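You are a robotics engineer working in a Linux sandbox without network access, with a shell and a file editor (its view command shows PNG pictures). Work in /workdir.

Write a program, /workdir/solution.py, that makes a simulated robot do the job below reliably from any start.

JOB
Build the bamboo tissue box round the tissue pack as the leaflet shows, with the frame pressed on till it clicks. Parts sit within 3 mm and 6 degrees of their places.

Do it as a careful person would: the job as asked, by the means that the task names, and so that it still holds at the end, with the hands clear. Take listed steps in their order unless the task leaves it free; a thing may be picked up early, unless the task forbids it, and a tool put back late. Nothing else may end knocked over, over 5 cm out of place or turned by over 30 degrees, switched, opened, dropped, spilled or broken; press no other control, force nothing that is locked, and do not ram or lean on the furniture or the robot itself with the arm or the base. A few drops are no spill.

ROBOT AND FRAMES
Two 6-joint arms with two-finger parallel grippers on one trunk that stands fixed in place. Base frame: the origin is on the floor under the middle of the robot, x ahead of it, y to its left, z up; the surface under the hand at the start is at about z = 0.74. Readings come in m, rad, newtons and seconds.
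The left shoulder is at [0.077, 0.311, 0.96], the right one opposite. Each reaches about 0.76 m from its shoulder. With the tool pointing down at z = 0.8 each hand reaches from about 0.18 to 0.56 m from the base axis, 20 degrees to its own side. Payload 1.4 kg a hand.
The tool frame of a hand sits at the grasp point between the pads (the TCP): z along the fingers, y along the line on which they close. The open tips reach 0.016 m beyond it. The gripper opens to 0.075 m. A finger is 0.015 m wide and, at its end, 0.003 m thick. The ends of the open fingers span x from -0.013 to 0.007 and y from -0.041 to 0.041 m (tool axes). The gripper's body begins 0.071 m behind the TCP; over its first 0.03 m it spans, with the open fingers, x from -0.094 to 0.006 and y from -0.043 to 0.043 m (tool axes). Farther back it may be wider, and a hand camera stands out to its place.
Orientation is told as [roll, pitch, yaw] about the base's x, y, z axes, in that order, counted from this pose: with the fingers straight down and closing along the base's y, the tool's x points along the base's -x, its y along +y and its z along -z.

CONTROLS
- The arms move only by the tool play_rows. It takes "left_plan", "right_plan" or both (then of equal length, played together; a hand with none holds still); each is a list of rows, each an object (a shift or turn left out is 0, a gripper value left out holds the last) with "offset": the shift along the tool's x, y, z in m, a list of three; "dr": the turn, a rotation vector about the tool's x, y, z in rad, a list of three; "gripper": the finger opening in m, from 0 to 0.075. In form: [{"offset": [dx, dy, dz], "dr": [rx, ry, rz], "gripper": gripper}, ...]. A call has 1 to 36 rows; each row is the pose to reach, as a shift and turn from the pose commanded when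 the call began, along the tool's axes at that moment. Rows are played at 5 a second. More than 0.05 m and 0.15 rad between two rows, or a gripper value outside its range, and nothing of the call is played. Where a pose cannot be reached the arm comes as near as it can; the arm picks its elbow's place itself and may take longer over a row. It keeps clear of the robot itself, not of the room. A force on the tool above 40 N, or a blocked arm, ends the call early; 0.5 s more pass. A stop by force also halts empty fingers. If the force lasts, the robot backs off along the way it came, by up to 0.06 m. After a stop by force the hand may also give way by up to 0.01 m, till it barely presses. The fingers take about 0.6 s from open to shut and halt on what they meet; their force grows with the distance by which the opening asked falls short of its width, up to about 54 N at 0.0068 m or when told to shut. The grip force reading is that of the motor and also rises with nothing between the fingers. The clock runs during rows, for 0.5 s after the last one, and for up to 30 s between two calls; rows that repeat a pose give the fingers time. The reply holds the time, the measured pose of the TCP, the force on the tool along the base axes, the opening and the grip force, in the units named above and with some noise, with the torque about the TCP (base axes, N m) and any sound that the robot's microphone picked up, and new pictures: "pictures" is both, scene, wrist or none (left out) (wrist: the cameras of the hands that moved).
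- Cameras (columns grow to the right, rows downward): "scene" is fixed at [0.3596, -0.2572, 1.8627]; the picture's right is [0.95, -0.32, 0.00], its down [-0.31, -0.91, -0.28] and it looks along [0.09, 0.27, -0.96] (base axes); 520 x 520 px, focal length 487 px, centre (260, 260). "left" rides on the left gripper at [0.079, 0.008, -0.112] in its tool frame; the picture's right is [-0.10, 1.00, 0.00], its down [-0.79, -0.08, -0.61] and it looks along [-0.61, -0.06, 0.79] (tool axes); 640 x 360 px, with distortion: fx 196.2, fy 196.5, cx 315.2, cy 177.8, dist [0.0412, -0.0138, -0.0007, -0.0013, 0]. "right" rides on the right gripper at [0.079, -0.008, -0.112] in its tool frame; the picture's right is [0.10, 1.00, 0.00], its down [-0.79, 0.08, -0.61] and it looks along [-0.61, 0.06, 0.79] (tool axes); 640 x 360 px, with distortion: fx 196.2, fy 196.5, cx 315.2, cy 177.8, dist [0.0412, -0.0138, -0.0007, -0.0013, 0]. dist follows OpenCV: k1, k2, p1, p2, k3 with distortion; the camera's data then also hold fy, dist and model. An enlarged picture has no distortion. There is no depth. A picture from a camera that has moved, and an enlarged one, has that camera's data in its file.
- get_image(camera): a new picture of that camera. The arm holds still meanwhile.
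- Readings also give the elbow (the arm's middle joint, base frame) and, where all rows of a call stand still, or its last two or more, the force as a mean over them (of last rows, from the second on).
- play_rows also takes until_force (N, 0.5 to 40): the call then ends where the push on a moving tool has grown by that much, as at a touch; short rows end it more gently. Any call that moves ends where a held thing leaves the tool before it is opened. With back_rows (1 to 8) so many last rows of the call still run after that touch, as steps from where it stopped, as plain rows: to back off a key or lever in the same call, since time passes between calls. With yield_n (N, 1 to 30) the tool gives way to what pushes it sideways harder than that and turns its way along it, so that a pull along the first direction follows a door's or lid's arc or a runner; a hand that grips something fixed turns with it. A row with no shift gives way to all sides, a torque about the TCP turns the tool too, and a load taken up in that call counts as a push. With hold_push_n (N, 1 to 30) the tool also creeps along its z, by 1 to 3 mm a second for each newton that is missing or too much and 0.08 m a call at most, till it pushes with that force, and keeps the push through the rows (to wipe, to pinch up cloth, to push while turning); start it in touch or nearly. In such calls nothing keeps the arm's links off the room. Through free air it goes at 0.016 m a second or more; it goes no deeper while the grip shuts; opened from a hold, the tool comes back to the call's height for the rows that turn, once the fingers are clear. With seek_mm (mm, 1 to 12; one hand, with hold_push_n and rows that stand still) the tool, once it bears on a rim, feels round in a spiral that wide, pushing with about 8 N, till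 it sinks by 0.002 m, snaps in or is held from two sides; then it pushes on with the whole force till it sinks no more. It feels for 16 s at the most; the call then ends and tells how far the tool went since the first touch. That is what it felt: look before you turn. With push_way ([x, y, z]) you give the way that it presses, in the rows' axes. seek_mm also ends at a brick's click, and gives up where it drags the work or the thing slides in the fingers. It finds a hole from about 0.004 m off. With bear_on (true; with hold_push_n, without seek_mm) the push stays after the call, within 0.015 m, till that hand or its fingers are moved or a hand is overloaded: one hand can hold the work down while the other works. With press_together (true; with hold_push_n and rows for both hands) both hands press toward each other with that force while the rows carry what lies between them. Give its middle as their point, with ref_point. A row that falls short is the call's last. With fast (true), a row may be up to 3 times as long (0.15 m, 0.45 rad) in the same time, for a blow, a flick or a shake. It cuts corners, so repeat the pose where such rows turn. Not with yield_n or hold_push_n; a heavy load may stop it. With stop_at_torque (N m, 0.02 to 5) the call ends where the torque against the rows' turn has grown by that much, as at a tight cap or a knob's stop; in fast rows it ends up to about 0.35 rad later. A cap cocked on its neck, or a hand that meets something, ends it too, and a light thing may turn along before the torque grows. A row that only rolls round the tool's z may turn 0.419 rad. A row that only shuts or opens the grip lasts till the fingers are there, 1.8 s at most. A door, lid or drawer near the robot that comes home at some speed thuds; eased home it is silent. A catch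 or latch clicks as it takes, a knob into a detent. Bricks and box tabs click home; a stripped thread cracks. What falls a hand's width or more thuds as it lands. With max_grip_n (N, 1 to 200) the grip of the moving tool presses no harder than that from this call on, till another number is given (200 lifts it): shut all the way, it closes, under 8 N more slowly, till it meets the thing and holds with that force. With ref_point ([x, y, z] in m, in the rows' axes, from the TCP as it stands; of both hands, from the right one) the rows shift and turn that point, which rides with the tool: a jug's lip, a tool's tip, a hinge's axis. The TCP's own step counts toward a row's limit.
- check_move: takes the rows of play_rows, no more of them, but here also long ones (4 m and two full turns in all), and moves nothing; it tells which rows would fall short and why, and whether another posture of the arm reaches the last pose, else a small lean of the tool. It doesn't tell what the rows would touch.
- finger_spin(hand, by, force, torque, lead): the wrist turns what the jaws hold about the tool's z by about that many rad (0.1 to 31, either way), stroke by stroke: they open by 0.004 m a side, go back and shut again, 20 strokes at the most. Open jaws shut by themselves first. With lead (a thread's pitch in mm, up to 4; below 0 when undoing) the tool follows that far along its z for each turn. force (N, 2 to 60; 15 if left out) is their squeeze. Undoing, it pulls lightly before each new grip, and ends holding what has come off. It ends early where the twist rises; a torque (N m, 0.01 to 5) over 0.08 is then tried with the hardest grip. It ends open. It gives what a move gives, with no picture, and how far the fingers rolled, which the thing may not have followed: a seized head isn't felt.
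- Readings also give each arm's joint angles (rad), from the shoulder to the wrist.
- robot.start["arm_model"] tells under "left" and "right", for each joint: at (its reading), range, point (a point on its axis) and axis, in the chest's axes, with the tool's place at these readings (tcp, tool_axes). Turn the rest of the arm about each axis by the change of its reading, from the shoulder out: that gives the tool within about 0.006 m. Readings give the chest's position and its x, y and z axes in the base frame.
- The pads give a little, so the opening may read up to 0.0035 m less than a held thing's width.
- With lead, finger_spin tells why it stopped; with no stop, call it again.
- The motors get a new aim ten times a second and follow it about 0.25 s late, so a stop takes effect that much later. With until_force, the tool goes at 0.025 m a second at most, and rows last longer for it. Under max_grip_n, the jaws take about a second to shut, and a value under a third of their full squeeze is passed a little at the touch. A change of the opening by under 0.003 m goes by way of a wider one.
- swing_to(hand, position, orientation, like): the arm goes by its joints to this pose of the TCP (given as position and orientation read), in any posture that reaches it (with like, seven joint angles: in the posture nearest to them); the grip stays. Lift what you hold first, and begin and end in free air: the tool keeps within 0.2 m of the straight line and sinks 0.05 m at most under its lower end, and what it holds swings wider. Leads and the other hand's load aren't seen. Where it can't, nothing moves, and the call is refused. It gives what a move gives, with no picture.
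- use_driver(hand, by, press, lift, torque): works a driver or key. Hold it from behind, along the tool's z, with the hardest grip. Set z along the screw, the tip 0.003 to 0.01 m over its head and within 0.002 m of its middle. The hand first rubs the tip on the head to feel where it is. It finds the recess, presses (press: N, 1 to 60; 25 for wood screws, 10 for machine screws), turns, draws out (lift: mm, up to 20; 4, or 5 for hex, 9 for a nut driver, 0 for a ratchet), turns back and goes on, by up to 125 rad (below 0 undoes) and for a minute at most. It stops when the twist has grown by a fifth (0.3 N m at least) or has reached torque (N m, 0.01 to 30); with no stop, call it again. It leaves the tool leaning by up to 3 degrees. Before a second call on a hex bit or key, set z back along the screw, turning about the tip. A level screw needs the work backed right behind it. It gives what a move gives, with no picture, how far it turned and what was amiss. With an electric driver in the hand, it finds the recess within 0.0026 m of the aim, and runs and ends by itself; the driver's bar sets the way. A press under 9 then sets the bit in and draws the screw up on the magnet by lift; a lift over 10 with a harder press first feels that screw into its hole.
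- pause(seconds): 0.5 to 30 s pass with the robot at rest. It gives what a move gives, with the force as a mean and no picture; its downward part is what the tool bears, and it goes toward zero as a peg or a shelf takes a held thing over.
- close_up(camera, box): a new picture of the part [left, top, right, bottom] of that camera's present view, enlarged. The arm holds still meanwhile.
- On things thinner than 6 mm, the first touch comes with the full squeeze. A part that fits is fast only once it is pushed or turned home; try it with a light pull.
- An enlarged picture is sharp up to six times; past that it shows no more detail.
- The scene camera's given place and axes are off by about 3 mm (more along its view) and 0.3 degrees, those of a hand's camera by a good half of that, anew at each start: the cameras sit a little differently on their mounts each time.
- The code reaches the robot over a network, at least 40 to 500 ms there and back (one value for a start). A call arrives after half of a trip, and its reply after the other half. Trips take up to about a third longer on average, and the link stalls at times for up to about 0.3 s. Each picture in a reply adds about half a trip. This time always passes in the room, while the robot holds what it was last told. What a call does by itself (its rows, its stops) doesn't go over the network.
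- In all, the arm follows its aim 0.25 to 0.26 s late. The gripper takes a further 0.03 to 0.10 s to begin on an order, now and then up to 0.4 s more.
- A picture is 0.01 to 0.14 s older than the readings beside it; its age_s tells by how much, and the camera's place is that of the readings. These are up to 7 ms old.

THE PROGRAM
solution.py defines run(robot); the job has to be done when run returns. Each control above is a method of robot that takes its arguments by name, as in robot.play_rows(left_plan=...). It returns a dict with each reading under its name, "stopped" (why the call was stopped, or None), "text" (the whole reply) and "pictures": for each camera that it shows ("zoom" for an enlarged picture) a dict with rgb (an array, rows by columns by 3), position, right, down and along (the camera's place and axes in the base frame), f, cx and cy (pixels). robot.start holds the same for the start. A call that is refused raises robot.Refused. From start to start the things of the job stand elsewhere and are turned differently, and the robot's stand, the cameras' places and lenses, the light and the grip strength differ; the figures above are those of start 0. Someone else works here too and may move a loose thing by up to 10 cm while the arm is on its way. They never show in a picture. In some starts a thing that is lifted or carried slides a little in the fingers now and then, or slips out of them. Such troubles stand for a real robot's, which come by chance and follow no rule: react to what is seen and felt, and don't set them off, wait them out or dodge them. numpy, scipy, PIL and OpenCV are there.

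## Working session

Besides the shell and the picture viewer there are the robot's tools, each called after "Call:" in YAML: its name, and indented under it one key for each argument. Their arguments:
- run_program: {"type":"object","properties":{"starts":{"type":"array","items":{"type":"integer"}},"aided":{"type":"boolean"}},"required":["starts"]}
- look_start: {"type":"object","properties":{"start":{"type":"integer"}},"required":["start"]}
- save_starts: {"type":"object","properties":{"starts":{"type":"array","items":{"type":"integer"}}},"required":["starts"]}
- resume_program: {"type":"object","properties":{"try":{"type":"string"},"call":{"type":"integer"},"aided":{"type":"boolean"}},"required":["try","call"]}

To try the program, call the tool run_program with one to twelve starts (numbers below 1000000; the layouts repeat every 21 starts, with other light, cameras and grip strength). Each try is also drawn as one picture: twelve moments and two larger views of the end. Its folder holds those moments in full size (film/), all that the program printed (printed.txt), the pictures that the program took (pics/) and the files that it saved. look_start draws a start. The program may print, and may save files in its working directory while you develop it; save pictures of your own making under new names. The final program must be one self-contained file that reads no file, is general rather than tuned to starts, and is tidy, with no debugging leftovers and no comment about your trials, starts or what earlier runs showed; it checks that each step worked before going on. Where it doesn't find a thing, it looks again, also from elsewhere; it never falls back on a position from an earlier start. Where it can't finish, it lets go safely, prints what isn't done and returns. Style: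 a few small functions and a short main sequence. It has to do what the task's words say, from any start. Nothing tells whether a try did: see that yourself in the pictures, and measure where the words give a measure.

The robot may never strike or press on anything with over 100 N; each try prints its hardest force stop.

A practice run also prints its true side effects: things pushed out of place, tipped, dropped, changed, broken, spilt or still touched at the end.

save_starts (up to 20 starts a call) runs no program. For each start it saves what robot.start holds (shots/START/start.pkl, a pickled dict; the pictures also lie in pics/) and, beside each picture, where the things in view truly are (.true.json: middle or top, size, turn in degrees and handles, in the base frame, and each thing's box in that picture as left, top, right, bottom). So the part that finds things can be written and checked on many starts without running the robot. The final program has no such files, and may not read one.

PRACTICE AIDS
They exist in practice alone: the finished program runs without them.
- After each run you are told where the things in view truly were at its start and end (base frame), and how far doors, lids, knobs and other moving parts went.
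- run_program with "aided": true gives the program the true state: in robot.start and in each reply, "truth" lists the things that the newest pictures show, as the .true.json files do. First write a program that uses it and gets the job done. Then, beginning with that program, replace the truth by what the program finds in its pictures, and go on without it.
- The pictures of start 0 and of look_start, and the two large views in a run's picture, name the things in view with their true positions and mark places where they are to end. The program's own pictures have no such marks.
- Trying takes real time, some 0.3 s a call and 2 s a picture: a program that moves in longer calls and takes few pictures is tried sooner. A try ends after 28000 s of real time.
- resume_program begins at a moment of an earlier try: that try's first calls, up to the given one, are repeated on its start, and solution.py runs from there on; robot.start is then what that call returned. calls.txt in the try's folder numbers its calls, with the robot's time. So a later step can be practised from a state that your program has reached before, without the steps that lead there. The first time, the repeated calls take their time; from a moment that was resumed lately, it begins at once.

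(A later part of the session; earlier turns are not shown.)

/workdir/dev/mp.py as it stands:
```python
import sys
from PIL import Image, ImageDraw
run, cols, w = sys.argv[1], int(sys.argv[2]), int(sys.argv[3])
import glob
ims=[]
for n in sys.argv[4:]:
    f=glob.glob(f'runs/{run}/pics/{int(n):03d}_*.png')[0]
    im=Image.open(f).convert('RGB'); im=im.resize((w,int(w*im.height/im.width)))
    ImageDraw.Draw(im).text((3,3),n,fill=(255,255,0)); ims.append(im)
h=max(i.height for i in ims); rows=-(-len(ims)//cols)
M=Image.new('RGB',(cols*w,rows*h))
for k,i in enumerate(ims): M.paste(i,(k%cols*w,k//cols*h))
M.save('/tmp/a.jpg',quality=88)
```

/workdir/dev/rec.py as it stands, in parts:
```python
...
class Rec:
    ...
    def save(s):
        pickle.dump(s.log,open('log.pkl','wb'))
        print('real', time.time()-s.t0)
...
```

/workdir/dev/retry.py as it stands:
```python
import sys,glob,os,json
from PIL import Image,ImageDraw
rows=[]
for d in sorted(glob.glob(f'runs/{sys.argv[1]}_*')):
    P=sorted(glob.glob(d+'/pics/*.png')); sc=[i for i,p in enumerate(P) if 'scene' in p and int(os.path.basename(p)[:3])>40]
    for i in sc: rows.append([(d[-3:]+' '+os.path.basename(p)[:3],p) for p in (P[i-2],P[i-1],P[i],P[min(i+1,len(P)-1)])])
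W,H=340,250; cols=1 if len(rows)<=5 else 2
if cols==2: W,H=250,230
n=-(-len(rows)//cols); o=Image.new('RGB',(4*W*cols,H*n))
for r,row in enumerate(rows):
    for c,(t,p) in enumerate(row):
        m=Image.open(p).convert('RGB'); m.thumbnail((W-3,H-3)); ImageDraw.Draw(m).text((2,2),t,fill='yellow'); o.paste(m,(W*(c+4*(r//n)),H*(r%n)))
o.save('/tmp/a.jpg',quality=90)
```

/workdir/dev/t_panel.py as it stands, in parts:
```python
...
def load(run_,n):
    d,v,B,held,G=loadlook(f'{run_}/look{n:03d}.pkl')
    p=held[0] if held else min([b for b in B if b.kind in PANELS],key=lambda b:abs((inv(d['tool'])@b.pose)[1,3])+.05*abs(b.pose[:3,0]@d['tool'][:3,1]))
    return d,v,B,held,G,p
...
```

View /tmp/a.jpg

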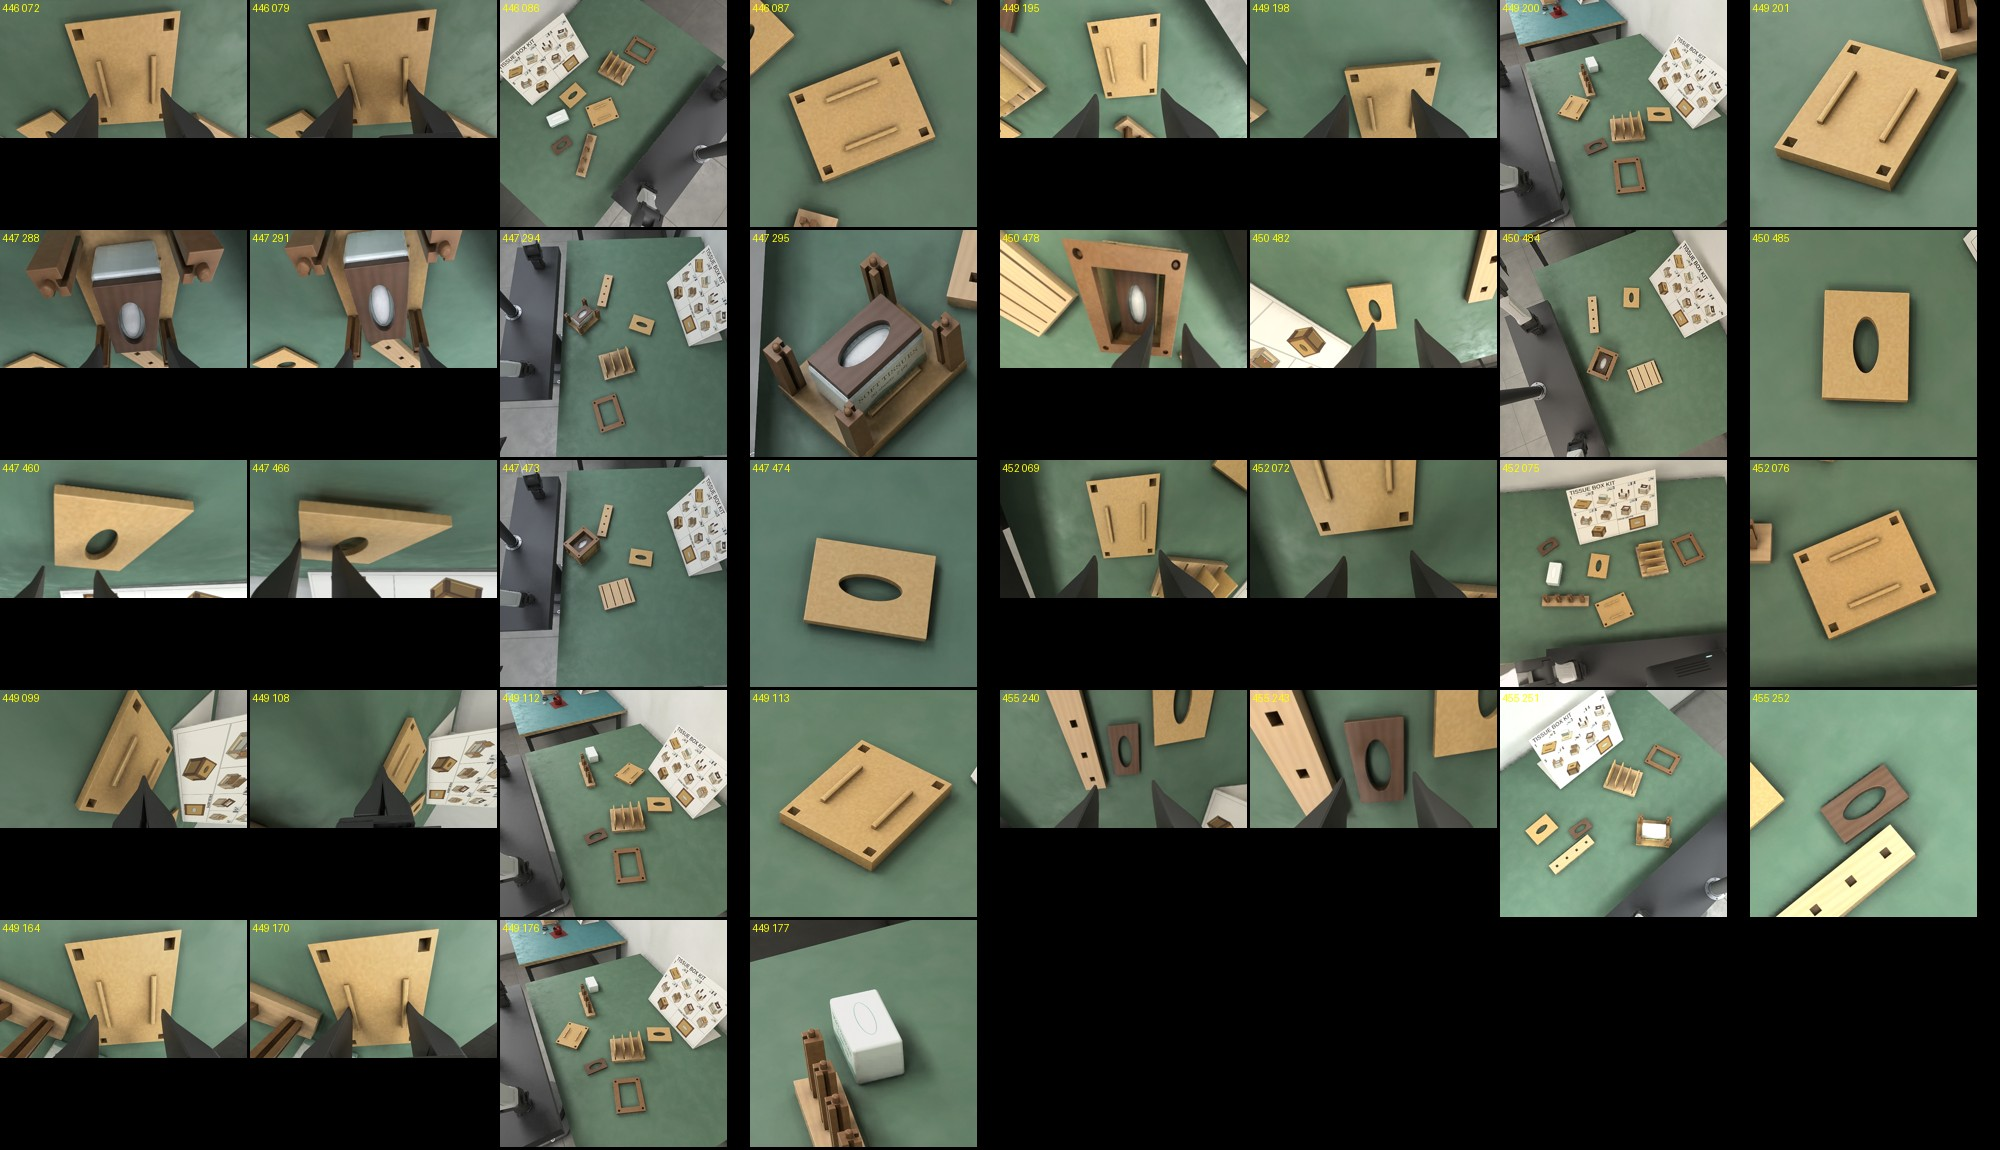

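View /tmp/b.jpg

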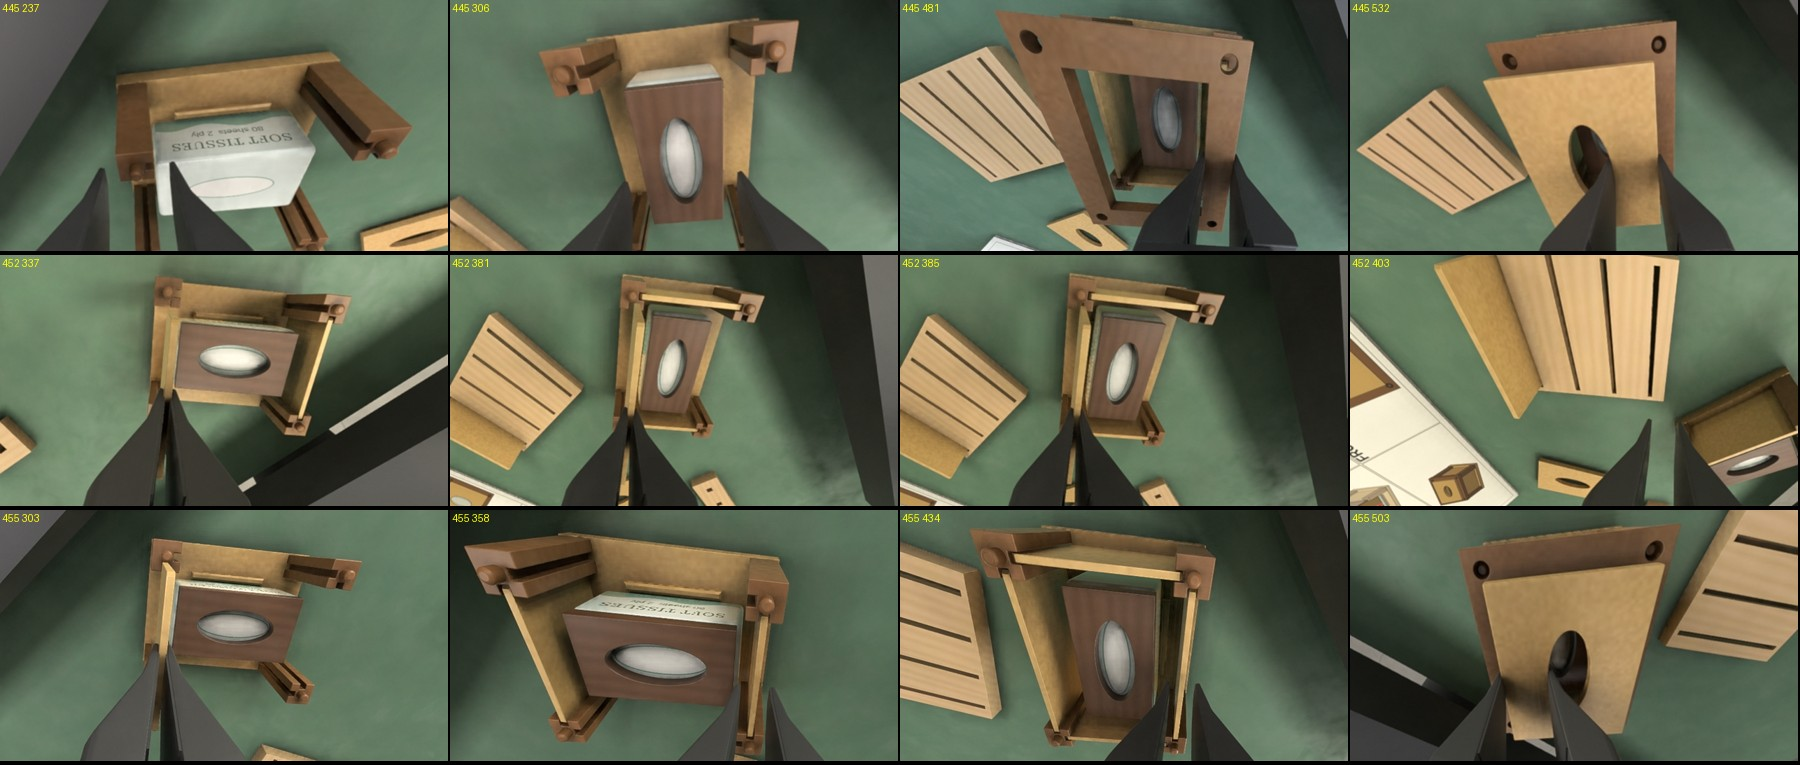

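```bash
cd /workdir; md5sum solution.py; python3 dev/mp.py 053_start452 4 450 $(ls runs/053_start452/pics | grep zoom.png | cut -c1-3 | awk '$1>412' | head -8)
```

```text
f37c8b043c409623ede8e08d8eee54ef  solution.py
```

View /tmp/a.jpg

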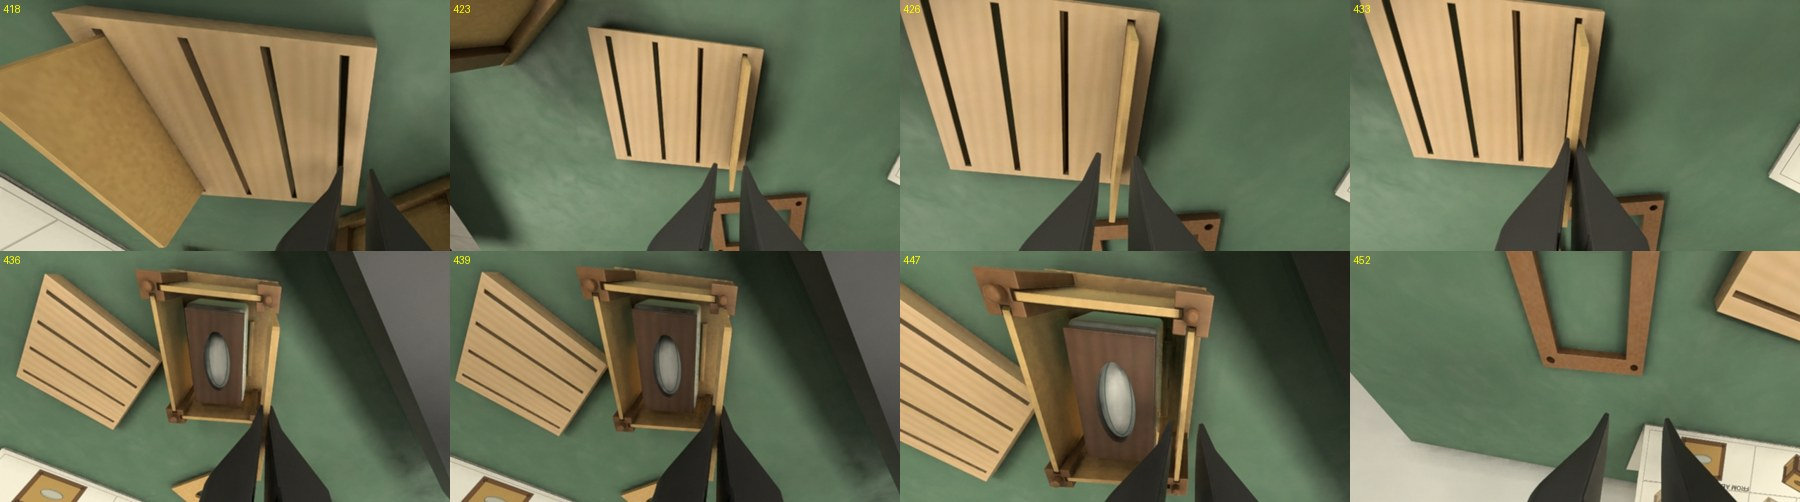

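Call:
run_program:
  starts: [457,458,459,460,461,462,463,464,465,466,467,468]

```text
start 457: the program ran to its end; ended at 941 s after 510 calls; force stops 0; side effects: none; picture: runs/054_start457/film.png
truly, at the start (base frame, m): floor board middle [0.581, 0.128, 0.751], turned 157.0 degrees; grooved post middle [0.463, 0.452, 0.794], turned -99.0 degrees; grooved post middle [0.455, 0.398, 0.794], turned -9.0 degrees; grooved post middle [0.447, 0.344, 0.794], turned -9.0 degrees; grooved post middle [0.439, 0.289, 0.794], turned 81.0 degrees; short panel middle [0.463, -0.08, 0.783], turned -91.0 degrees; short panel middle [0.505, -0.081, 0.783], turned -91.0 degrees; long panel middle [0.547, -0.081, 0.783], turned -91.0 degrees; long panel middle [0.589, -0.082, 0.783], turned -91.0 degrees; tissue pack middle [0.415, 0.186, 0.765], turned -85.0 degrees; press plate middle [0.711, 0.362, 0.745], turned 24.0 degrees; slotted lid middle [0.76, 0.052, 0.747], turned 97.0 degrees; box frame middle [0.567, -0.287, 0.746], turned 94.0 degrees; post stand middle [0.451, 0.371, 0.749], turned -99.0 degrees; panel rack middle [0.526, -0.081, 0.75], turned -91.0 degrees
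truly, at the end (base frame, m): floor board middle [0.298, 0.002, 0.751], turned 45.0 degrees; grooved post middle [0.218, -0.009, 0.792], turned 135.0 degrees; grooved post middle [0.378, 0.012, 0.792], turned -45.0 degrees; grooved post middle [0.287, -0.078, 0.792], turned -136.0 degrees; grooved post middle [0.309, 0.082, 0.792], turned 45.0 degrees; short panel middle [0.343, 0.047, 0.793], turned -44.0 degrees; short panel middle [0.253, -0.043, 0.793], turned -45.0 degrees; long panel middle [0.264, 0.037, 0.793], turned -135.0 degrees; long panel middle [0.333, -0.033, 0.793], turned -135.0 degrees; tissue pack middle [0.297, 0.001, 0.781], turned -135.0 degrees; press plate middle [0.298, 0.002, 0.811], turned -135.0 degrees; slotted lid middle [0.298, 0.001, 0.844], turned 45.0 degrees; box frame middle [0.298, 0.002, 0.837], turned 45.0 degrees

start 458: the program ran to its end; ended at 860 s after 451 calls; force stops 0; side effects: none; picture: runs/054_start458/film.png
truly, at the start (base frame, m): floor board middle [0.619, -0.023, 0.751], turned 118.0 degrees; grooved post middle [0.457, 0.354, 0.794], turned -110.0 degrees; grooved post middle [0.439, 0.302, 0.794], turned -20.0 degrees; grooved post middle [0.42, 0.25, 0.794], turned -20.0 degrees; grooved post middle [0.402, 0.198, 0.794], turned 70.0 degrees; short panel middle [0.451, -0.218, 0.783], turned -94.0 degrees; short panel middle [0.492, -0.221, 0.783], turned -94.0 degrees; long panel middle [0.534, -0.224, 0.783], turned -94.0 degrees; long panel middle [0.576, -0.228, 0.783], turned -94.0 degrees; tissue pack middle [0.565, 0.184, 0.765], turned 135.0 degrees; press plate middle [0.678, 0.44, 0.745], turned -180.0 degrees; slotted lid middle [0.71, 0.16, 0.747], turned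 93.0 degrees; box frame middle [0.477, -0.422, 0.746], turned 19.0 degrees; panel rack middle [0.513, -0.223, 0.75], turned -94.0 degrees; post stand middle [0.429, 0.276, 0.749], turned -110.0 degrees
truly, at the end (base frame, m): floor board middle [0.298, -0.002, 0.751], turned -135.0 degrees; grooved post middle [0.218, -0.012, 0.792], turned 136.0 degrees; grooved post middle [0.309, 0.079, 0.792], turned 45.0 degrees; grooved post middle [0.378, 0.009, 0.792], turned -46.0 degrees; grooved post middle [0.288, -0.081, 0.792], turned -135.0 degrees; short panel middle [0.253, -0.046, 0.793], turned 135.0 degrees; short panel middle [0.343, 0.044, 0.793], turned 134.0 degrees; long panel middle [0.333, -0.037, 0.793], turned 45.0 degrees; long panel middle [0.263, 0.034, 0.793], turned 45.0 degrees; tissue pack middle [0.298, 0.0, 0.781], turned -135.0 degrees; press plate middle [0.298, -0.001, 0.811], turned 45.0 degrees; slotted lid middle [0.298, -0.002, 0.844], turned -135.0 degrees; box frame middle [0.298, -0.002, 0.837], turned 45.0 degrees

start 459: the program ran to its end; ended at 747 s after 453 calls; force stops 0; side effects: none; picture: runs/054_start459/film.png
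truly, at the start (base frame, m): floor board middle [0.46, 0.102, 0.751], turned 74.0 degrees; grooved post middle [0.496, 0.41, 0.794], turned -87.0 degrees; grooved post middle [0.499, 0.355, 0.794], turned 3.0 degrees; grooved post middle [0.502, 0.3, 0.794], turned 3.0 degrees; grooved post middle [0.506, 0.245, 0.794], turned 93.0 degrees; short panel middle [0.452, -0.095, 0.783], turned -90.0 degrees; short panel middle [0.494, -0.095, 0.783], turned -90.0 degrees; long panel middle [0.536, -0.095, 0.783], turned -90.0 degrees; long panel middle [0.578, -0.095, 0.783], turned -90.0 degrees; tissue pack middle [0.683, 0.307, 0.765], turned -19.0 degrees; press plate middle [0.609, 0.494, 0.745], turned 78.0 degrees; slotted lid middle [0.664, 0.147, 0.747], turned 69.0 degrees; box frame middle [0.582, -0.296, 0.746], turned 143.0 degrees; post stand middle [0.501, 0.327, 0.749], turned -87.0 degrees
truly, at the end (base frame, m): floor board middle [0.308, -0.005, 0.751], turned 45.0 degrees; grooved post middle [0.297, -0.085, 0.792], turned -134.0 degrees; grooved post middle [0.388, 0.006, 0.792], turned -45.0 degrees; grooved post middle [0.318, 0.075, 0.792], turned 45.0 degrees; grooved post middle [0.228, -0.016, 0.792], turned 135.0 degrees; short panel middle [0.263, -0.05, 0.793], turned 135.0 degrees; short panel middle [0.353, 0.04, 0.793], turned 135.0 degrees; long panel middle [0.342, -0.039, 0.793], turned -135.0 degrees; long panel middle [0.274, 0.03, 0.793], turned -135.0 degrees; tissue pack middle [0.309, -0.005, 0.781], turned -135.0 degrees; press plate middle [0.308, -0.005, 0.811], turned -135.0 degrees; slotted lid middle [0.308, -0.005, 0.844], turned 45.0 degrees; box frame middle [0.308, -0.005, 0.837], turned -135.0 degrees

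start 460: the program ran to its end; ended at 832 s after 469 calls; force stops 0; side effects: none; picture: runs/054_start460/film.png
truly, at the start (base frame, m): floor board middle [0.613, 0.123, 0.751], turned 107.0 degrees; grooved post middle [0.472, 0.428, 0.794], turned -87.0 degrees; grooved post middle [0.475, 0.373, 0.794], turned 3.0 degrees; grooved post middle [0.478, 0.318, 0.794], turned 3.0 degrees; grooved post middle [0.482, 0.263, 0.794], turned 93.0 degrees; short panel middle [0.47, -0.078, 0.783], turned -93.0 degrees; short panel middle [0.512, -0.08, 0.783], turned -93.0 degrees; long panel middle [0.554, -0.083, 0.783], turned -93.0 degrees; long panel middle [0.596, -0.085, 0.783], turned -93.0 degrees; tissue pack middle [0.455, 0.154, 0.765], turned -134.0 degrees; press plate middle [0.342, 0.485, 0.745], turned -37.0 degrees; slotted lid middle [0.631, 0.405, 0.747], turned 112.0 degrees; box frame middle [0.44, -0.299, 0.746], turned 38.0 degrees; post stand middle [0.477, 0.345, 0.749], turned -87.0 degrees
truly, at the end (base frame, m): floor board middle [0.302, -0.006, 0.751], turned 45.0 degrees; grooved post middle [0.312, 0.074, 0.792], turned 45.0 degrees; grooved post middle [0.292, -0.086, 0.792], turned -133.0 degrees; grooved post middle [0.382, 0.006, 0.792], turned -45.0 degrees; short panel middle [0.347, 0.039, 0.793], turned -44.0 degrees; short panel middle [0.257, -0.052, 0.793], turned -44.0 degrees; long panel middle [0.338, -0.04, 0.793], turned -135.0 degrees; long panel middle [0.268, 0.029, 0.793], turned -135.0 degrees; tissue pack middle [0.303, -0.006, 0.781], turned 46.0 degrees; press plate middle [0.302, -0.005, 0.811], turned -135.0 degrees; slotted lid middle [0.302, -0.007, 0.844], turned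 46.0 degrees; box frame middle [0.302, -0.006, 0.837], turned 46.0 degrees

start 461: the program ran to its end; ended at 1023 s after 530 calls; force stops 0; side effects: none; picture: runs/054_start461/film.png
truly, at the start (base frame, m): floor board middle [0.555, 0.115, 0.751], turned 175.0 degrees; grooved post middle [0.414, 0.321, 0.794], turned -97.0 degrees; grooved post middle [0.407, 0.266, 0.794], turned -7.0 degrees; grooved post middle [0.4, 0.212, 0.794], turned -7.0 degrees; grooved post middle [0.393, 0.157, 0.794], turned 83.0 degrees; short panel middle [0.464, -0.118, 0.783], turned -95.0 degrees; short panel middle [0.506, -0.122, 0.783], turned -95.0 degrees; long panel middle [0.548, -0.125, 0.783], turned -95.0 degrees; long panel middle [0.59, -0.129, 0.783], turned -95.0 degrees; tissue pack middle [0.694, -0.008, 0.765], turned -1.0 degrees; press plate middle [0.591, 0.352, 0.745], turned -179.0 degrees; slotted lid middle [0.761, 0.178, 0.747], turned -89.0 degrees; box frame middle [0.477, -0.349, 0.746], turned 21.0 degrees; post stand middle [0.403, 0.239, 0.749], turned -97.0 degrees; panel rack middle [0.527, -0.124, 0.75], turned -95.0 degrees
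truly, at the end (base frame, m): floor board middle [0.306, 0.001, 0.751], turned -134.0 degrees; grooved post middle [0.226, -0.01, 0.792], turned 136.0 degrees; grooved post middle [0.316, 0.082, 0.792], turned 45.0 degrees; grooved post middle [0.387, 0.013, 0.793], turned -44.0 degrees; grooved post middle [0.297, -0.078, 0.792], turned -134.0 degrees; short panel middle [0.262, -0.044, 0.793], turned 136.0 degrees; short panel middle [0.351, 0.048, 0.793], turned 136.0 degrees; long panel middle [0.342, -0.032, 0.793], turned -135.0 degrees; tissue pack middle [0.307, 0.002, 0.781], turned 45.0 degrees; press plate middle [0.306, 0.002, 0.811], turned -134.0 degrees; slotted lid middle [0.306, 0.002, 0.844], turned 45.0 degrees; box frame middle [0.306, 0.001, 0.837], turned 45.0 degrees

start 462: the program ran to its end; ended at 973 s after 517 calls; force stops 0; side effects: none; picture: runs/054_start462/film.png
truly, at the start (base frame, m): floor board middle [0.537, 0.045, 0.751], turned 155.0 degrees; grooved post middle [0.408, 0.348, 0.794], turned -77.0 degrees; grooved post middle [0.421, 0.294, 0.794], turned 13.0 degrees; grooved post middle [0.434, 0.241, 0.794], turned 13.0 degrees; grooved post middle [0.446, 0.187, 0.794], turned 103.0 degrees; short panel middle [0.464, -0.153, 0.783], turned -115.0 degrees; short panel middle [0.503, -0.17, 0.783], turned -115.0 degrees; long panel middle [0.541, -0.188, 0.783], turned -115.0 degrees; long panel middle [0.579, -0.205, 0.783], turned -115.0 degrees; tissue pack middle [0.717, 0.124, 0.765], turned 113.0 degrees; press plate middle [0.554, 0.342, 0.745], turned -4.0 degrees; slotted lid middle [0.758, -0.108, 0.747], turned 142.0 degrees; box frame middle [0.564, -0.369, 0.746],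 turned 174.0 degrees; post stand middle [0.427, 0.268, 0.749], turned -77.0 degrees; panel rack middle [0.522, -0.179, 0.75], turned -115.0 degrees
truly, at the end (base frame, m): floor board middle [0.311, -0.006, 0.751], turned -135.0 degrees; grooved post middle [0.3, -0.086, 0.792], turned -135.0 degrees; grooved post middle [0.321, 0.074, 0.792], turned 46.0 degrees; grooved post middle [0.39, 0.004, 0.792], turned -46.0 degrees; grooved post middle [0.231, -0.017, 0.792], turned 134.0 degrees; short panel middle [0.265, -0.052, 0.793], turned 134.0 degrees; short panel middle [0.356, 0.039, 0.793], turned 135.0 degrees; long panel middle [0.346, -0.041, 0.793], turned -135.0 degrees; long panel middle [0.276, 0.028, 0.793], turned -135.0 degrees; tissue pack middle [0.311, -0.006, 0.781], turned -135.0 degrees; press plate middle [0.31, -0.008, 0.811], turned 45.0 degrees; slotted lid middle [0.31, -0.007, 0.844], turned -135.0 degrees; box frame middle [0.311, -0.006, 0.837], turned -135.0 degrees

start 463: the program ran to its end; ended at 1029 s after 551 calls; force stops 0; side effects: none; picture: runs/054_start463/film.png
truly, at the start (base frame, m): floor board middle [0.604, -0.033, 0.751], turned 111.0 degrees; grooved post middle [0.478, 0.292, 0.794], turned -102.0 degrees; grooved post middle [0.466, 0.238, 0.794], turned -12.0 degrees; grooved post middle [0.455, 0.184, 0.794], turned -12.0 degrees; grooved post middle [0.443, 0.13, 0.794], turned 78.0 degrees; short panel middle [0.412, -0.225, 0.783], turned -88.0 degrees; short panel middle [0.454, -0.224, 0.783], turned -88.0 degrees; long panel middle [0.496, -0.222, 0.783], turned -88.0 degrees; long panel middle [0.538, -0.22, 0.783], turned -88.0 degrees; tissue pack middle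 [0.737, -0.093, 0.765], turned 89.0 degrees; press plate middle [0.749, 0.349, 0.745], turned -169.0 degrees; slotted lid middle [0.708, 0.226, 0.747], turned 93.0 degrees; box frame middle [0.583, -0.405, 0.746], turned -85.0 degrees; panel rack middle [0.475, -0.223, 0.75], turned -88.0 degrees; post stand middle [0.461, 0.211, 0.749], turned -102.0 degrees
truly, at the end (base frame, m): floor board middle [0.303, -0.001, 0.751], turned -135.0 degrees; grooved post middle [0.224, -0.012, 0.792], turned 135.0 degrees; grooved post middle [0.314, 0.079, 0.792], turned 45.0 degrees; grooved post middle [0.384, 0.009, 0.792], turned -45.0 degrees; grooved post middle [0.293, -0.081, 0.792], turned -135.0 degrees; short panel middle [0.258, -0.047, 0.793], turned 135.0 degrees; short panel middle [0.349, 0.044, 0.793], turned 135.0 degrees; long panel middle [0.339, -0.036, 0.793], turned 45.0 degrees; long panel middle [0.269, 0.034, 0.793], turned 45.0 degrees; tissue pack middle [0.303, -0.003, 0.781], turned 45.0 degrees; press plate middle [0.302, -0.002, 0.811], turned -135.0 degrees; slotted lid middle [0.303, -0.001, 0.844], turned -135.0 degrees; box frame middle [0.303, -0.001, 0.837], turned 45.0 degrees

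start 464: the program ran to its end; ended at 920 s after 511 calls; force stops 0; side effects: none; picture: runs/054_start464/film.png
truly, at the start (base frame, m): floor board middle [0.474, -0.057, 0.751], turned 163.0 degrees; grooved post middle [0.599, 0.261, 0.794], turned -126.0 degrees; grooved post middle [0.567, 0.217, 0.794], turned -36.0 degrees; grooved post middle [0.534, 0.172, 0.794], turned -36.0 degrees; grooved post middle [0.502, 0.127, 0.794], turned 54.0 degrees; short panel middle [0.401, -0.255, 0.783], turned -76.0 degrees; short panel middle [0.441, -0.245, 0.783], turned -76.0 degrees; long panel middle [0.482, -0.235, 0.783], turned -76.0 degrees; long panel middle [0.523, -0.225, 0.783], turned -76.0 degrees; tissue pack middle [0.678, -0.143, 0.765], turned 47.0 degrees; press plate middle [0.711, 0.251, 0.745], turned 101.0 degrees; slotted lid middle [0.759, 0.066, 0.747], turned -88.0 degrees; box frame middle [0.575, -0.442, 0.746], turned -40.0 degrees; panel rack middle [0.462, -0.24, 0.75], turned -76.0 degrees; post stand middle [0.55, 0.194, 0.749], turned -126.0 degrees
truly, at the end (base frame, m): floor board middle [0.305, 0.003, 0.751], turned -135.0 degrees; grooved post middle [0.225, -0.008, 0.792], turned 135.0 degrees; grooved post middle [0.316, 0.082, 0.792], turned 45.0 degrees; grooved post middle [0.294, -0.077, 0.792], turned -135.0 degrees; short panel middle [0.26, -0.043, 0.793], turned 135.0 degrees; short panel middle [0.35, 0.047, 0.793], turned 135.0 degrees; long panel middle [0.34, -0.033, 0.793], turned 45.0 degrees; long panel middle [0.271, 0.037, 0.793], turned 45.0 degrees; tissue pack middle [0.305, 0.003, 0.781], turned 45.0 degrees; press plate middle [0.304, 0.003, 0.811], turned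 -135.0 degrees; slotted lid middle [0.305, 0.002, 0.844], turned 45.0 degrees; box frame middle [0.305, 0.003, 0.837], turned 45.0 degrees

start 465: the program ran to its end; ended at 746 s after 452 calls; force stops 0; side effects: none; picture: runs/054_start465/film.png
truly, at the start (base frame, m): floor board middle [0.401, 0.035, 0.751], turned 2.0 degrees; grooved post middle [0.443, 0.337, 0.794], turned -124.0 degrees; grooved post middle [0.413, 0.291, 0.794], turned -34.0 degrees; grooved post middle [0.382, 0.245, 0.794], turned -34.0 degrees; grooved post middle [0.352, 0.199, 0.794], turned 56.0 degrees; short panel middle [0.476, -0.187, 0.783], turned -98.0 degrees; short panel middle [0.517, -0.193, 0.783], turned -98.0 degrees; long panel middle [0.559, -0.199, 0.783], turned -98.0 degrees; long panel middle [0.6, -0.205, 0.783], turned -98.0 degrees; tissue pack middle [0.615, 0.457, 0.765], turned 98.0 degrees; press plate middle [0.586, 0.324, 0.745], turned 4.0 degrees; slotted lid middle [0.694, 0.028, 0.747], turned -40.0 degrees; box frame middle [0.527, -0.429, 0.746], turned 5.0 degrees; post stand middle [0.397, 0.268, 0.749], turned -124.0 degrees
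truly, at the end (base frame, m): floor board middle [0.297, 0.005, 0.751], turned 45.0 degrees; grooved post middle [0.218, -0.005, 0.792], turned 135.0 degrees; grooved post middle [0.308, 0.085, 0.792], turned 47.0 degrees; grooved post middle [0.377, 0.016, 0.792], turned -45.0 degrees; grooved post middle [0.287, -0.075, 0.792], turned -134.0 degrees; short panel middle [0.252, -0.04, 0.793], turned 135.0 degrees; short panel middle [0.343, 0.051, 0.793], turned 135.0 degrees; long panel middle [0.332, -0.028, 0.793], turned -135.0 degrees; long panel middle [0.263, 0.04, 0.793], turned 45.0 degrees; tissue pack middle [0.298, 0.005, 0.781], turned -135.0 degrees; press plate middle [0.296, 0.005, 0.811], turned 45.0 degrees; slotted lid middle [0.298, 0.006, 0.844], turned -135.0 degrees; box frame middle [0.297, 0.005, 0.837], turned 45.0 degrees

start 466: the program ran to its end; ended at 1080 s after 605 calls; force stops 0; side effects: none; picture: runs/054_start466/film.png
truly, at the start (base frame, m): floor board middle [0.432, 0.122, 0.751], turned -53.0 degrees; grooved post middle [0.524, 0.434, 0.794], turned -84.0 degrees; grooved post middle [0.53, 0.38, 0.794], turned 6.0 degrees; grooved post middle [0.536, 0.325, 0.794], turned 6.0 degrees; grooved post middle [0.542, 0.27, 0.794], turned 96.0 degrees; short panel middle [0.558, -0.085, 0.783], turned -115.0 degrees; short panel middle [0.596, -0.103, 0.783], turned -115.0 degrees; long panel middle [0.634, -0.121, 0.783], turned -115.0 degrees; long panel middle [0.672, -0.139, 0.783], turned -115.0 degrees; tissue pack middle [0.394, 0.316, 0.765], turned -4.0 degrees; press plate middle [0.71, 0.482, 0.745], turned 139.0 degrees; slotted lid middle [0.631, 0.074, 0.747], turned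 -107.0 degrees; box frame middle [0.504, -0.316, 0.746], turned -98.0 degrees; post stand middle [0.533, 0.352, 0.749], turned -84.0 degrees
truly, at the end (base frame, m): floor board middle [0.298, -0.004, 0.751], turned 45.0 degrees; grooved post middle [0.287, -0.084, 0.792], turned -135.0 degrees; grooved post middle [0.378, 0.007, 0.792], turned -45.0 degrees; short panel middle [0.253, -0.05, 0.793], turned -44.0 degrees; short panel middle [0.344, 0.041, 0.793], turned -46.0 degrees; long panel middle [0.332, -0.039, 0.793], turned -135.0 degrees; long panel middle [0.263, 0.031, 0.793], turned -135.0 degrees; tissue pack middle [0.298, -0.004, 0.781], turned 45.0 degrees; press plate middle [0.298, -0.004, 0.811], turned -135.0 degrees; slotted lid middle [0.298, -0.003, 0.844], turned -135.0 degrees; box frame middle [0.298, -0.004, 0.837], turned -135.0 degrees

start 467: the program ran to its end; ended at 902 s after 503 calls; force stops 0; side effects: none; picture: runs/054_start467/film.png
truly, at the start (base frame, m): floor board middle [0.478, 0.133, 0.751], turned -118.0 degrees; grooved post middle [0.356, 0.436, 0.794], turned -65.0 degrees; grooved post middle [0.379, 0.386, 0.794], turned 25.0 degrees; grooved post middle [0.403, 0.336, 0.794], turned 25.0 degrees; grooved post middle [0.426, 0.286, 0.794], turned 115.0 degrees; short panel middle [0.515, -0.116, 0.783], turned -81.0 degrees; short panel middle [0.556, -0.11, 0.783], turned -81.0 degrees; long panel middle [0.598, -0.103, 0.783], turned -81.0 degrees; long panel middle [0.639, -0.097, 0.783], turned -81.0 degrees; tissue pack middle [0.634, 0.312, 0.765], turned -115.0 degrees; press plate middle [0.527, 0.406, 0.745], turned -102.0 degrees; slotted lid middle [0.664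, 0.164, 0.747], turned 84.0 degrees; box frame middle [0.546, -0.289, 0.746], turned 7.0 degrees; post stand middle [0.391, 0.361, 0.749], turned -65.0 degrees; panel rack middle [0.577, -0.106, 0.75], turned -81.0 degrees
truly, at the end (base frame, m): floor board middle [0.311, -0.003, 0.751], turned -135.0 degrees; grooved post middle [0.3, -0.083, 0.792], turned -136.0 degrees; grooved post middle [0.322, 0.077, 0.792], turned 45.0 degrees; grooved post middle [0.39, 0.008, 0.792], turned -45.0 degrees; grooved post middle [0.231, -0.013, 0.792], turned 134.0 degrees; short panel middle [0.265, -0.048, 0.793], turned -45.0 degrees; short panel middle [0.356, 0.042, 0.793], turned -45.0 degrees; long panel middle [0.345, -0.038, 0.793], turned 45.0 degrees; long panel middle [0.277, 0.032, 0.793], turned 45.0 degrees; tissue pack middle [0.311, -0.002, 0.781], turned -135.0 degrees; press plate middle [0.309, -0.002, 0.811], turned -135.0 degrees; slotted lid middle [0.31, -0.003, 0.844], turned 45.0 degrees; box frame middle [0.311, -0.003, 0.837], turned 45.0 degrees

start 468: the program ran to its end; ended at 676 s after 412 calls; force stops 0; side effects: none; picture: runs/054_start468/film.png
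truly, at the start (base frame, m): floor board middle [0.368, -0.034, 0.751], turned -152.0 degrees; grooved post middle [0.444, 0.27, 0.794], turned -103.0 degrees; grooved post middle [0.431, 0.217, 0.794], turned -13.0 degrees; grooved post middle [0.419, 0.163, 0.794], turned -13.0 degrees; grooved post middle [0.406, 0.11, 0.794], turned 77.0 degrees; short panel middle [0.412, -0.275, 0.783], turned -76.0 degrees; short panel middle [0.453, -0.265, 0.783], turned -76.0 degrees; long panel middle [0.493, -0.255, 0.783], turned -76.0 degrees; long panel middle [0.534, -0.245, 0.783], turned -76.0 degrees; tissue pack middle [0.645, 0.097, 0.765], turned 43.0 degrees; press plate middle [0.604, 0.245, 0.745], turned -12.0 degrees; slotted lid middle [0.623, -0.041, 0.747], turned -22.0 degrees; box frame middle [0.423, -0.499, 0.746], turned -74.0 degrees; panel rack middle [0.473, -0.26, 0.75], turned -76.0 degrees; post stand middle [0.425, 0.19, 0.749], turned -103.0 degrees
truly, at the end (base frame, m): floor board middle [0.307, 0.003, 0.751], turned -135.0 degrees; grooved post middle [0.227, -0.008, 0.792], turned 134.0 degrees; grooved post middle [0.318, 0.083, 0.792], turned 45.0 degrees; grooved post middle [0.387, 0.013, 0.792], turned -45.0 degrees; grooved post middle [0.296, -0.078, 0.792], turned -136.0 degrees; short panel middle [0.262, -0.044, 0.793], turned 135.0 degrees; short panel middle [0.353, 0.047, 0.793], turned 135.0 degrees; long panel middle [0.342, -0.032, 0.793], turned 45.0 degrees; long panel middle [0.273, 0.037, 0.793], turned 45.0 degrees; tissue pack middle [0.307, 0.002, 0.781], turned 45.0 degrees; press plate middle [0.306, 0.003, 0.811], turned 45.0 degrees; slotted lid middle [0.307, 0.001, 0.844], turned 45.0 degrees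; box frame middle [0.307, 0.003, 0.837], turned 45.0 degrees
```

```bash
cd /workdir; echo "printed: [$(cat runs/054_*/printed.txt)]"; for d in runs/054_*; do for n in $(grep get_image $d/calls.txt | awk '$1>30{print $1}'); do echo "${d#*start}:$n: $(sed -n "$((n-8)),$((n+5))p" $d/calls.txt | awk '{printf "%s %s, ", $2, substr($4,1,5)}')"; done; done; python3 dev/retry.py 054
python3 - <<'E'
import glob,json,os,numpy as np
from PIL import Image,ImageDraw
o=Image.new('RGB',(1800,8*127))
for r,k in enumerate((460,461,464,466)):
    L=[]
    for j in sorted(glob.glob(f'/workdir/runs/054_start{k}/pics/*zoom.json')):
        c=json.load(open(j)); p=np.array(c['position'])
        if p[2]<1.3 and np.linalg.norm(p[:2]-(.3,0))<.2: L.append(j[:-4]+'png')
    for c,p in enumerate(L[-16:]):
        m=Image.open(p).convert('RGB'); m.thumbnail((224,126)); ImageDraw.Draw(m).text((2,2),f'{k} {os.path.basename(p)[:3]}',fill='yellow'); o.paste(m,(225*(c%8),127*(2*r+c//8)))
o.save('/tmp/b.jpg',quality=92)
E
```

```text
printed: []
457:126: 240.1 play_, 241.9 play_, 243.1 play_, 249.4 play_, 250.9 play_, 252.2 pause, 252.3 close, 259.9 play_, 260.1 get_i, 262.2 close, 270.4 play_, 272.9 play_, 274.1 pause, 274.4 close, 
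457:265: 470.5 play_, 471.7 pause, 471.9 close, 480.3 play_, 481.6 play_, 489.5 play_, 490.8 play_, 491.7 swing, 491.9 get_i, 493.3 close, 499.6 play_, 500.8 pause, 501.0 close, 504.1 play_, 
458:103: 209.8 play_, 216.2 play_, 217.5 pause, 217.8 close, 220.6 play_, 221.9 pause, 222.2 close, 230.1 play_, 230.4 get_i, 233.4 close, 240.6 play_, 241.8 pause, 242.1 close, 244.9 play_, 
460:79: 156.7 play_, 157.6 swing, 158.8 pause, 158.9 close, 161.6 play_, 162.8 pause, 163.0 close, 170.7 play_, 170.8 get_i, 173.2 close, 181.2 play_, 182.3 pause, 182.5 close, 185.2 play_, 
460:97: 191.2 play_, 192.3 play_, 193.5 pause, 193.6 close, 196.1 play_, 197.4 play_, 204.9 play_, 205.8 swing, 206.0 get_i, 207.5 close, 215.7 play_, 216.9 pause, 217.1 close, 219.8 play_, 
461:57: 127.6 play_, 128.8 pause, 129.1 close, 131.8 play_, 133.0 pause, 133.2 close, 141.6 play_, 142.7 play_, 143.0 get_i, 145.4 close, 153.3 play_, 154.5 pause, 154.8 close, 157.5 play_, 
461:267: 499.3 play_, 500.6 pause, 500.8 close, 502.7 play_, 504.0 pause, 504.2 close, 512.7 play_, 513.7 play_, 513.9 get_i, 515.3 close, 523.6 play_, 524.9 pause, 525.1 close, 527.4 play_, 
462:273: 493.5 play_, 495.0 play_, 496.2 pause, 496.4 close, 498.1 play_, 499.3 pause, 499.5 close, 508.0 play_, 508.1 get_i, 509.5 close, 518.0 play_, 519.1 pause, 519.3 close, 521.6 play_, 
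463:90: 182.1 play_, 183.3 play_, 184.6 pause, 184.8 close, 189.7 play_, 191.1 play_, 195.9 play_, 196.9 swing, 197.2 get_i, 198.8 close, 204.3 play_, 205.6 pause, 205.8 close, 208.6 play_, 
466:65: 126.9 play_, 128.0 play_, 129.1 pause, 129.3 close, 132.9 play_, 134.2 play_, 140.5 play_, 141.3 swing, 141.5 get_i, 142.9 close, 149.7 play_, 150.8 pause, 151.0 close, 153.6 play_, 
466:476: 828.1 close, 830.0 play_, 831.0 play_, 834.7 play_, 838.4 play_, 843.0 play_, 843.8 swing, 849.5 play_, 849.6 get_i, 856.2 play_, 857.3 pause, 857.5 close, 860.3 play_, 861.4 pause, 
```

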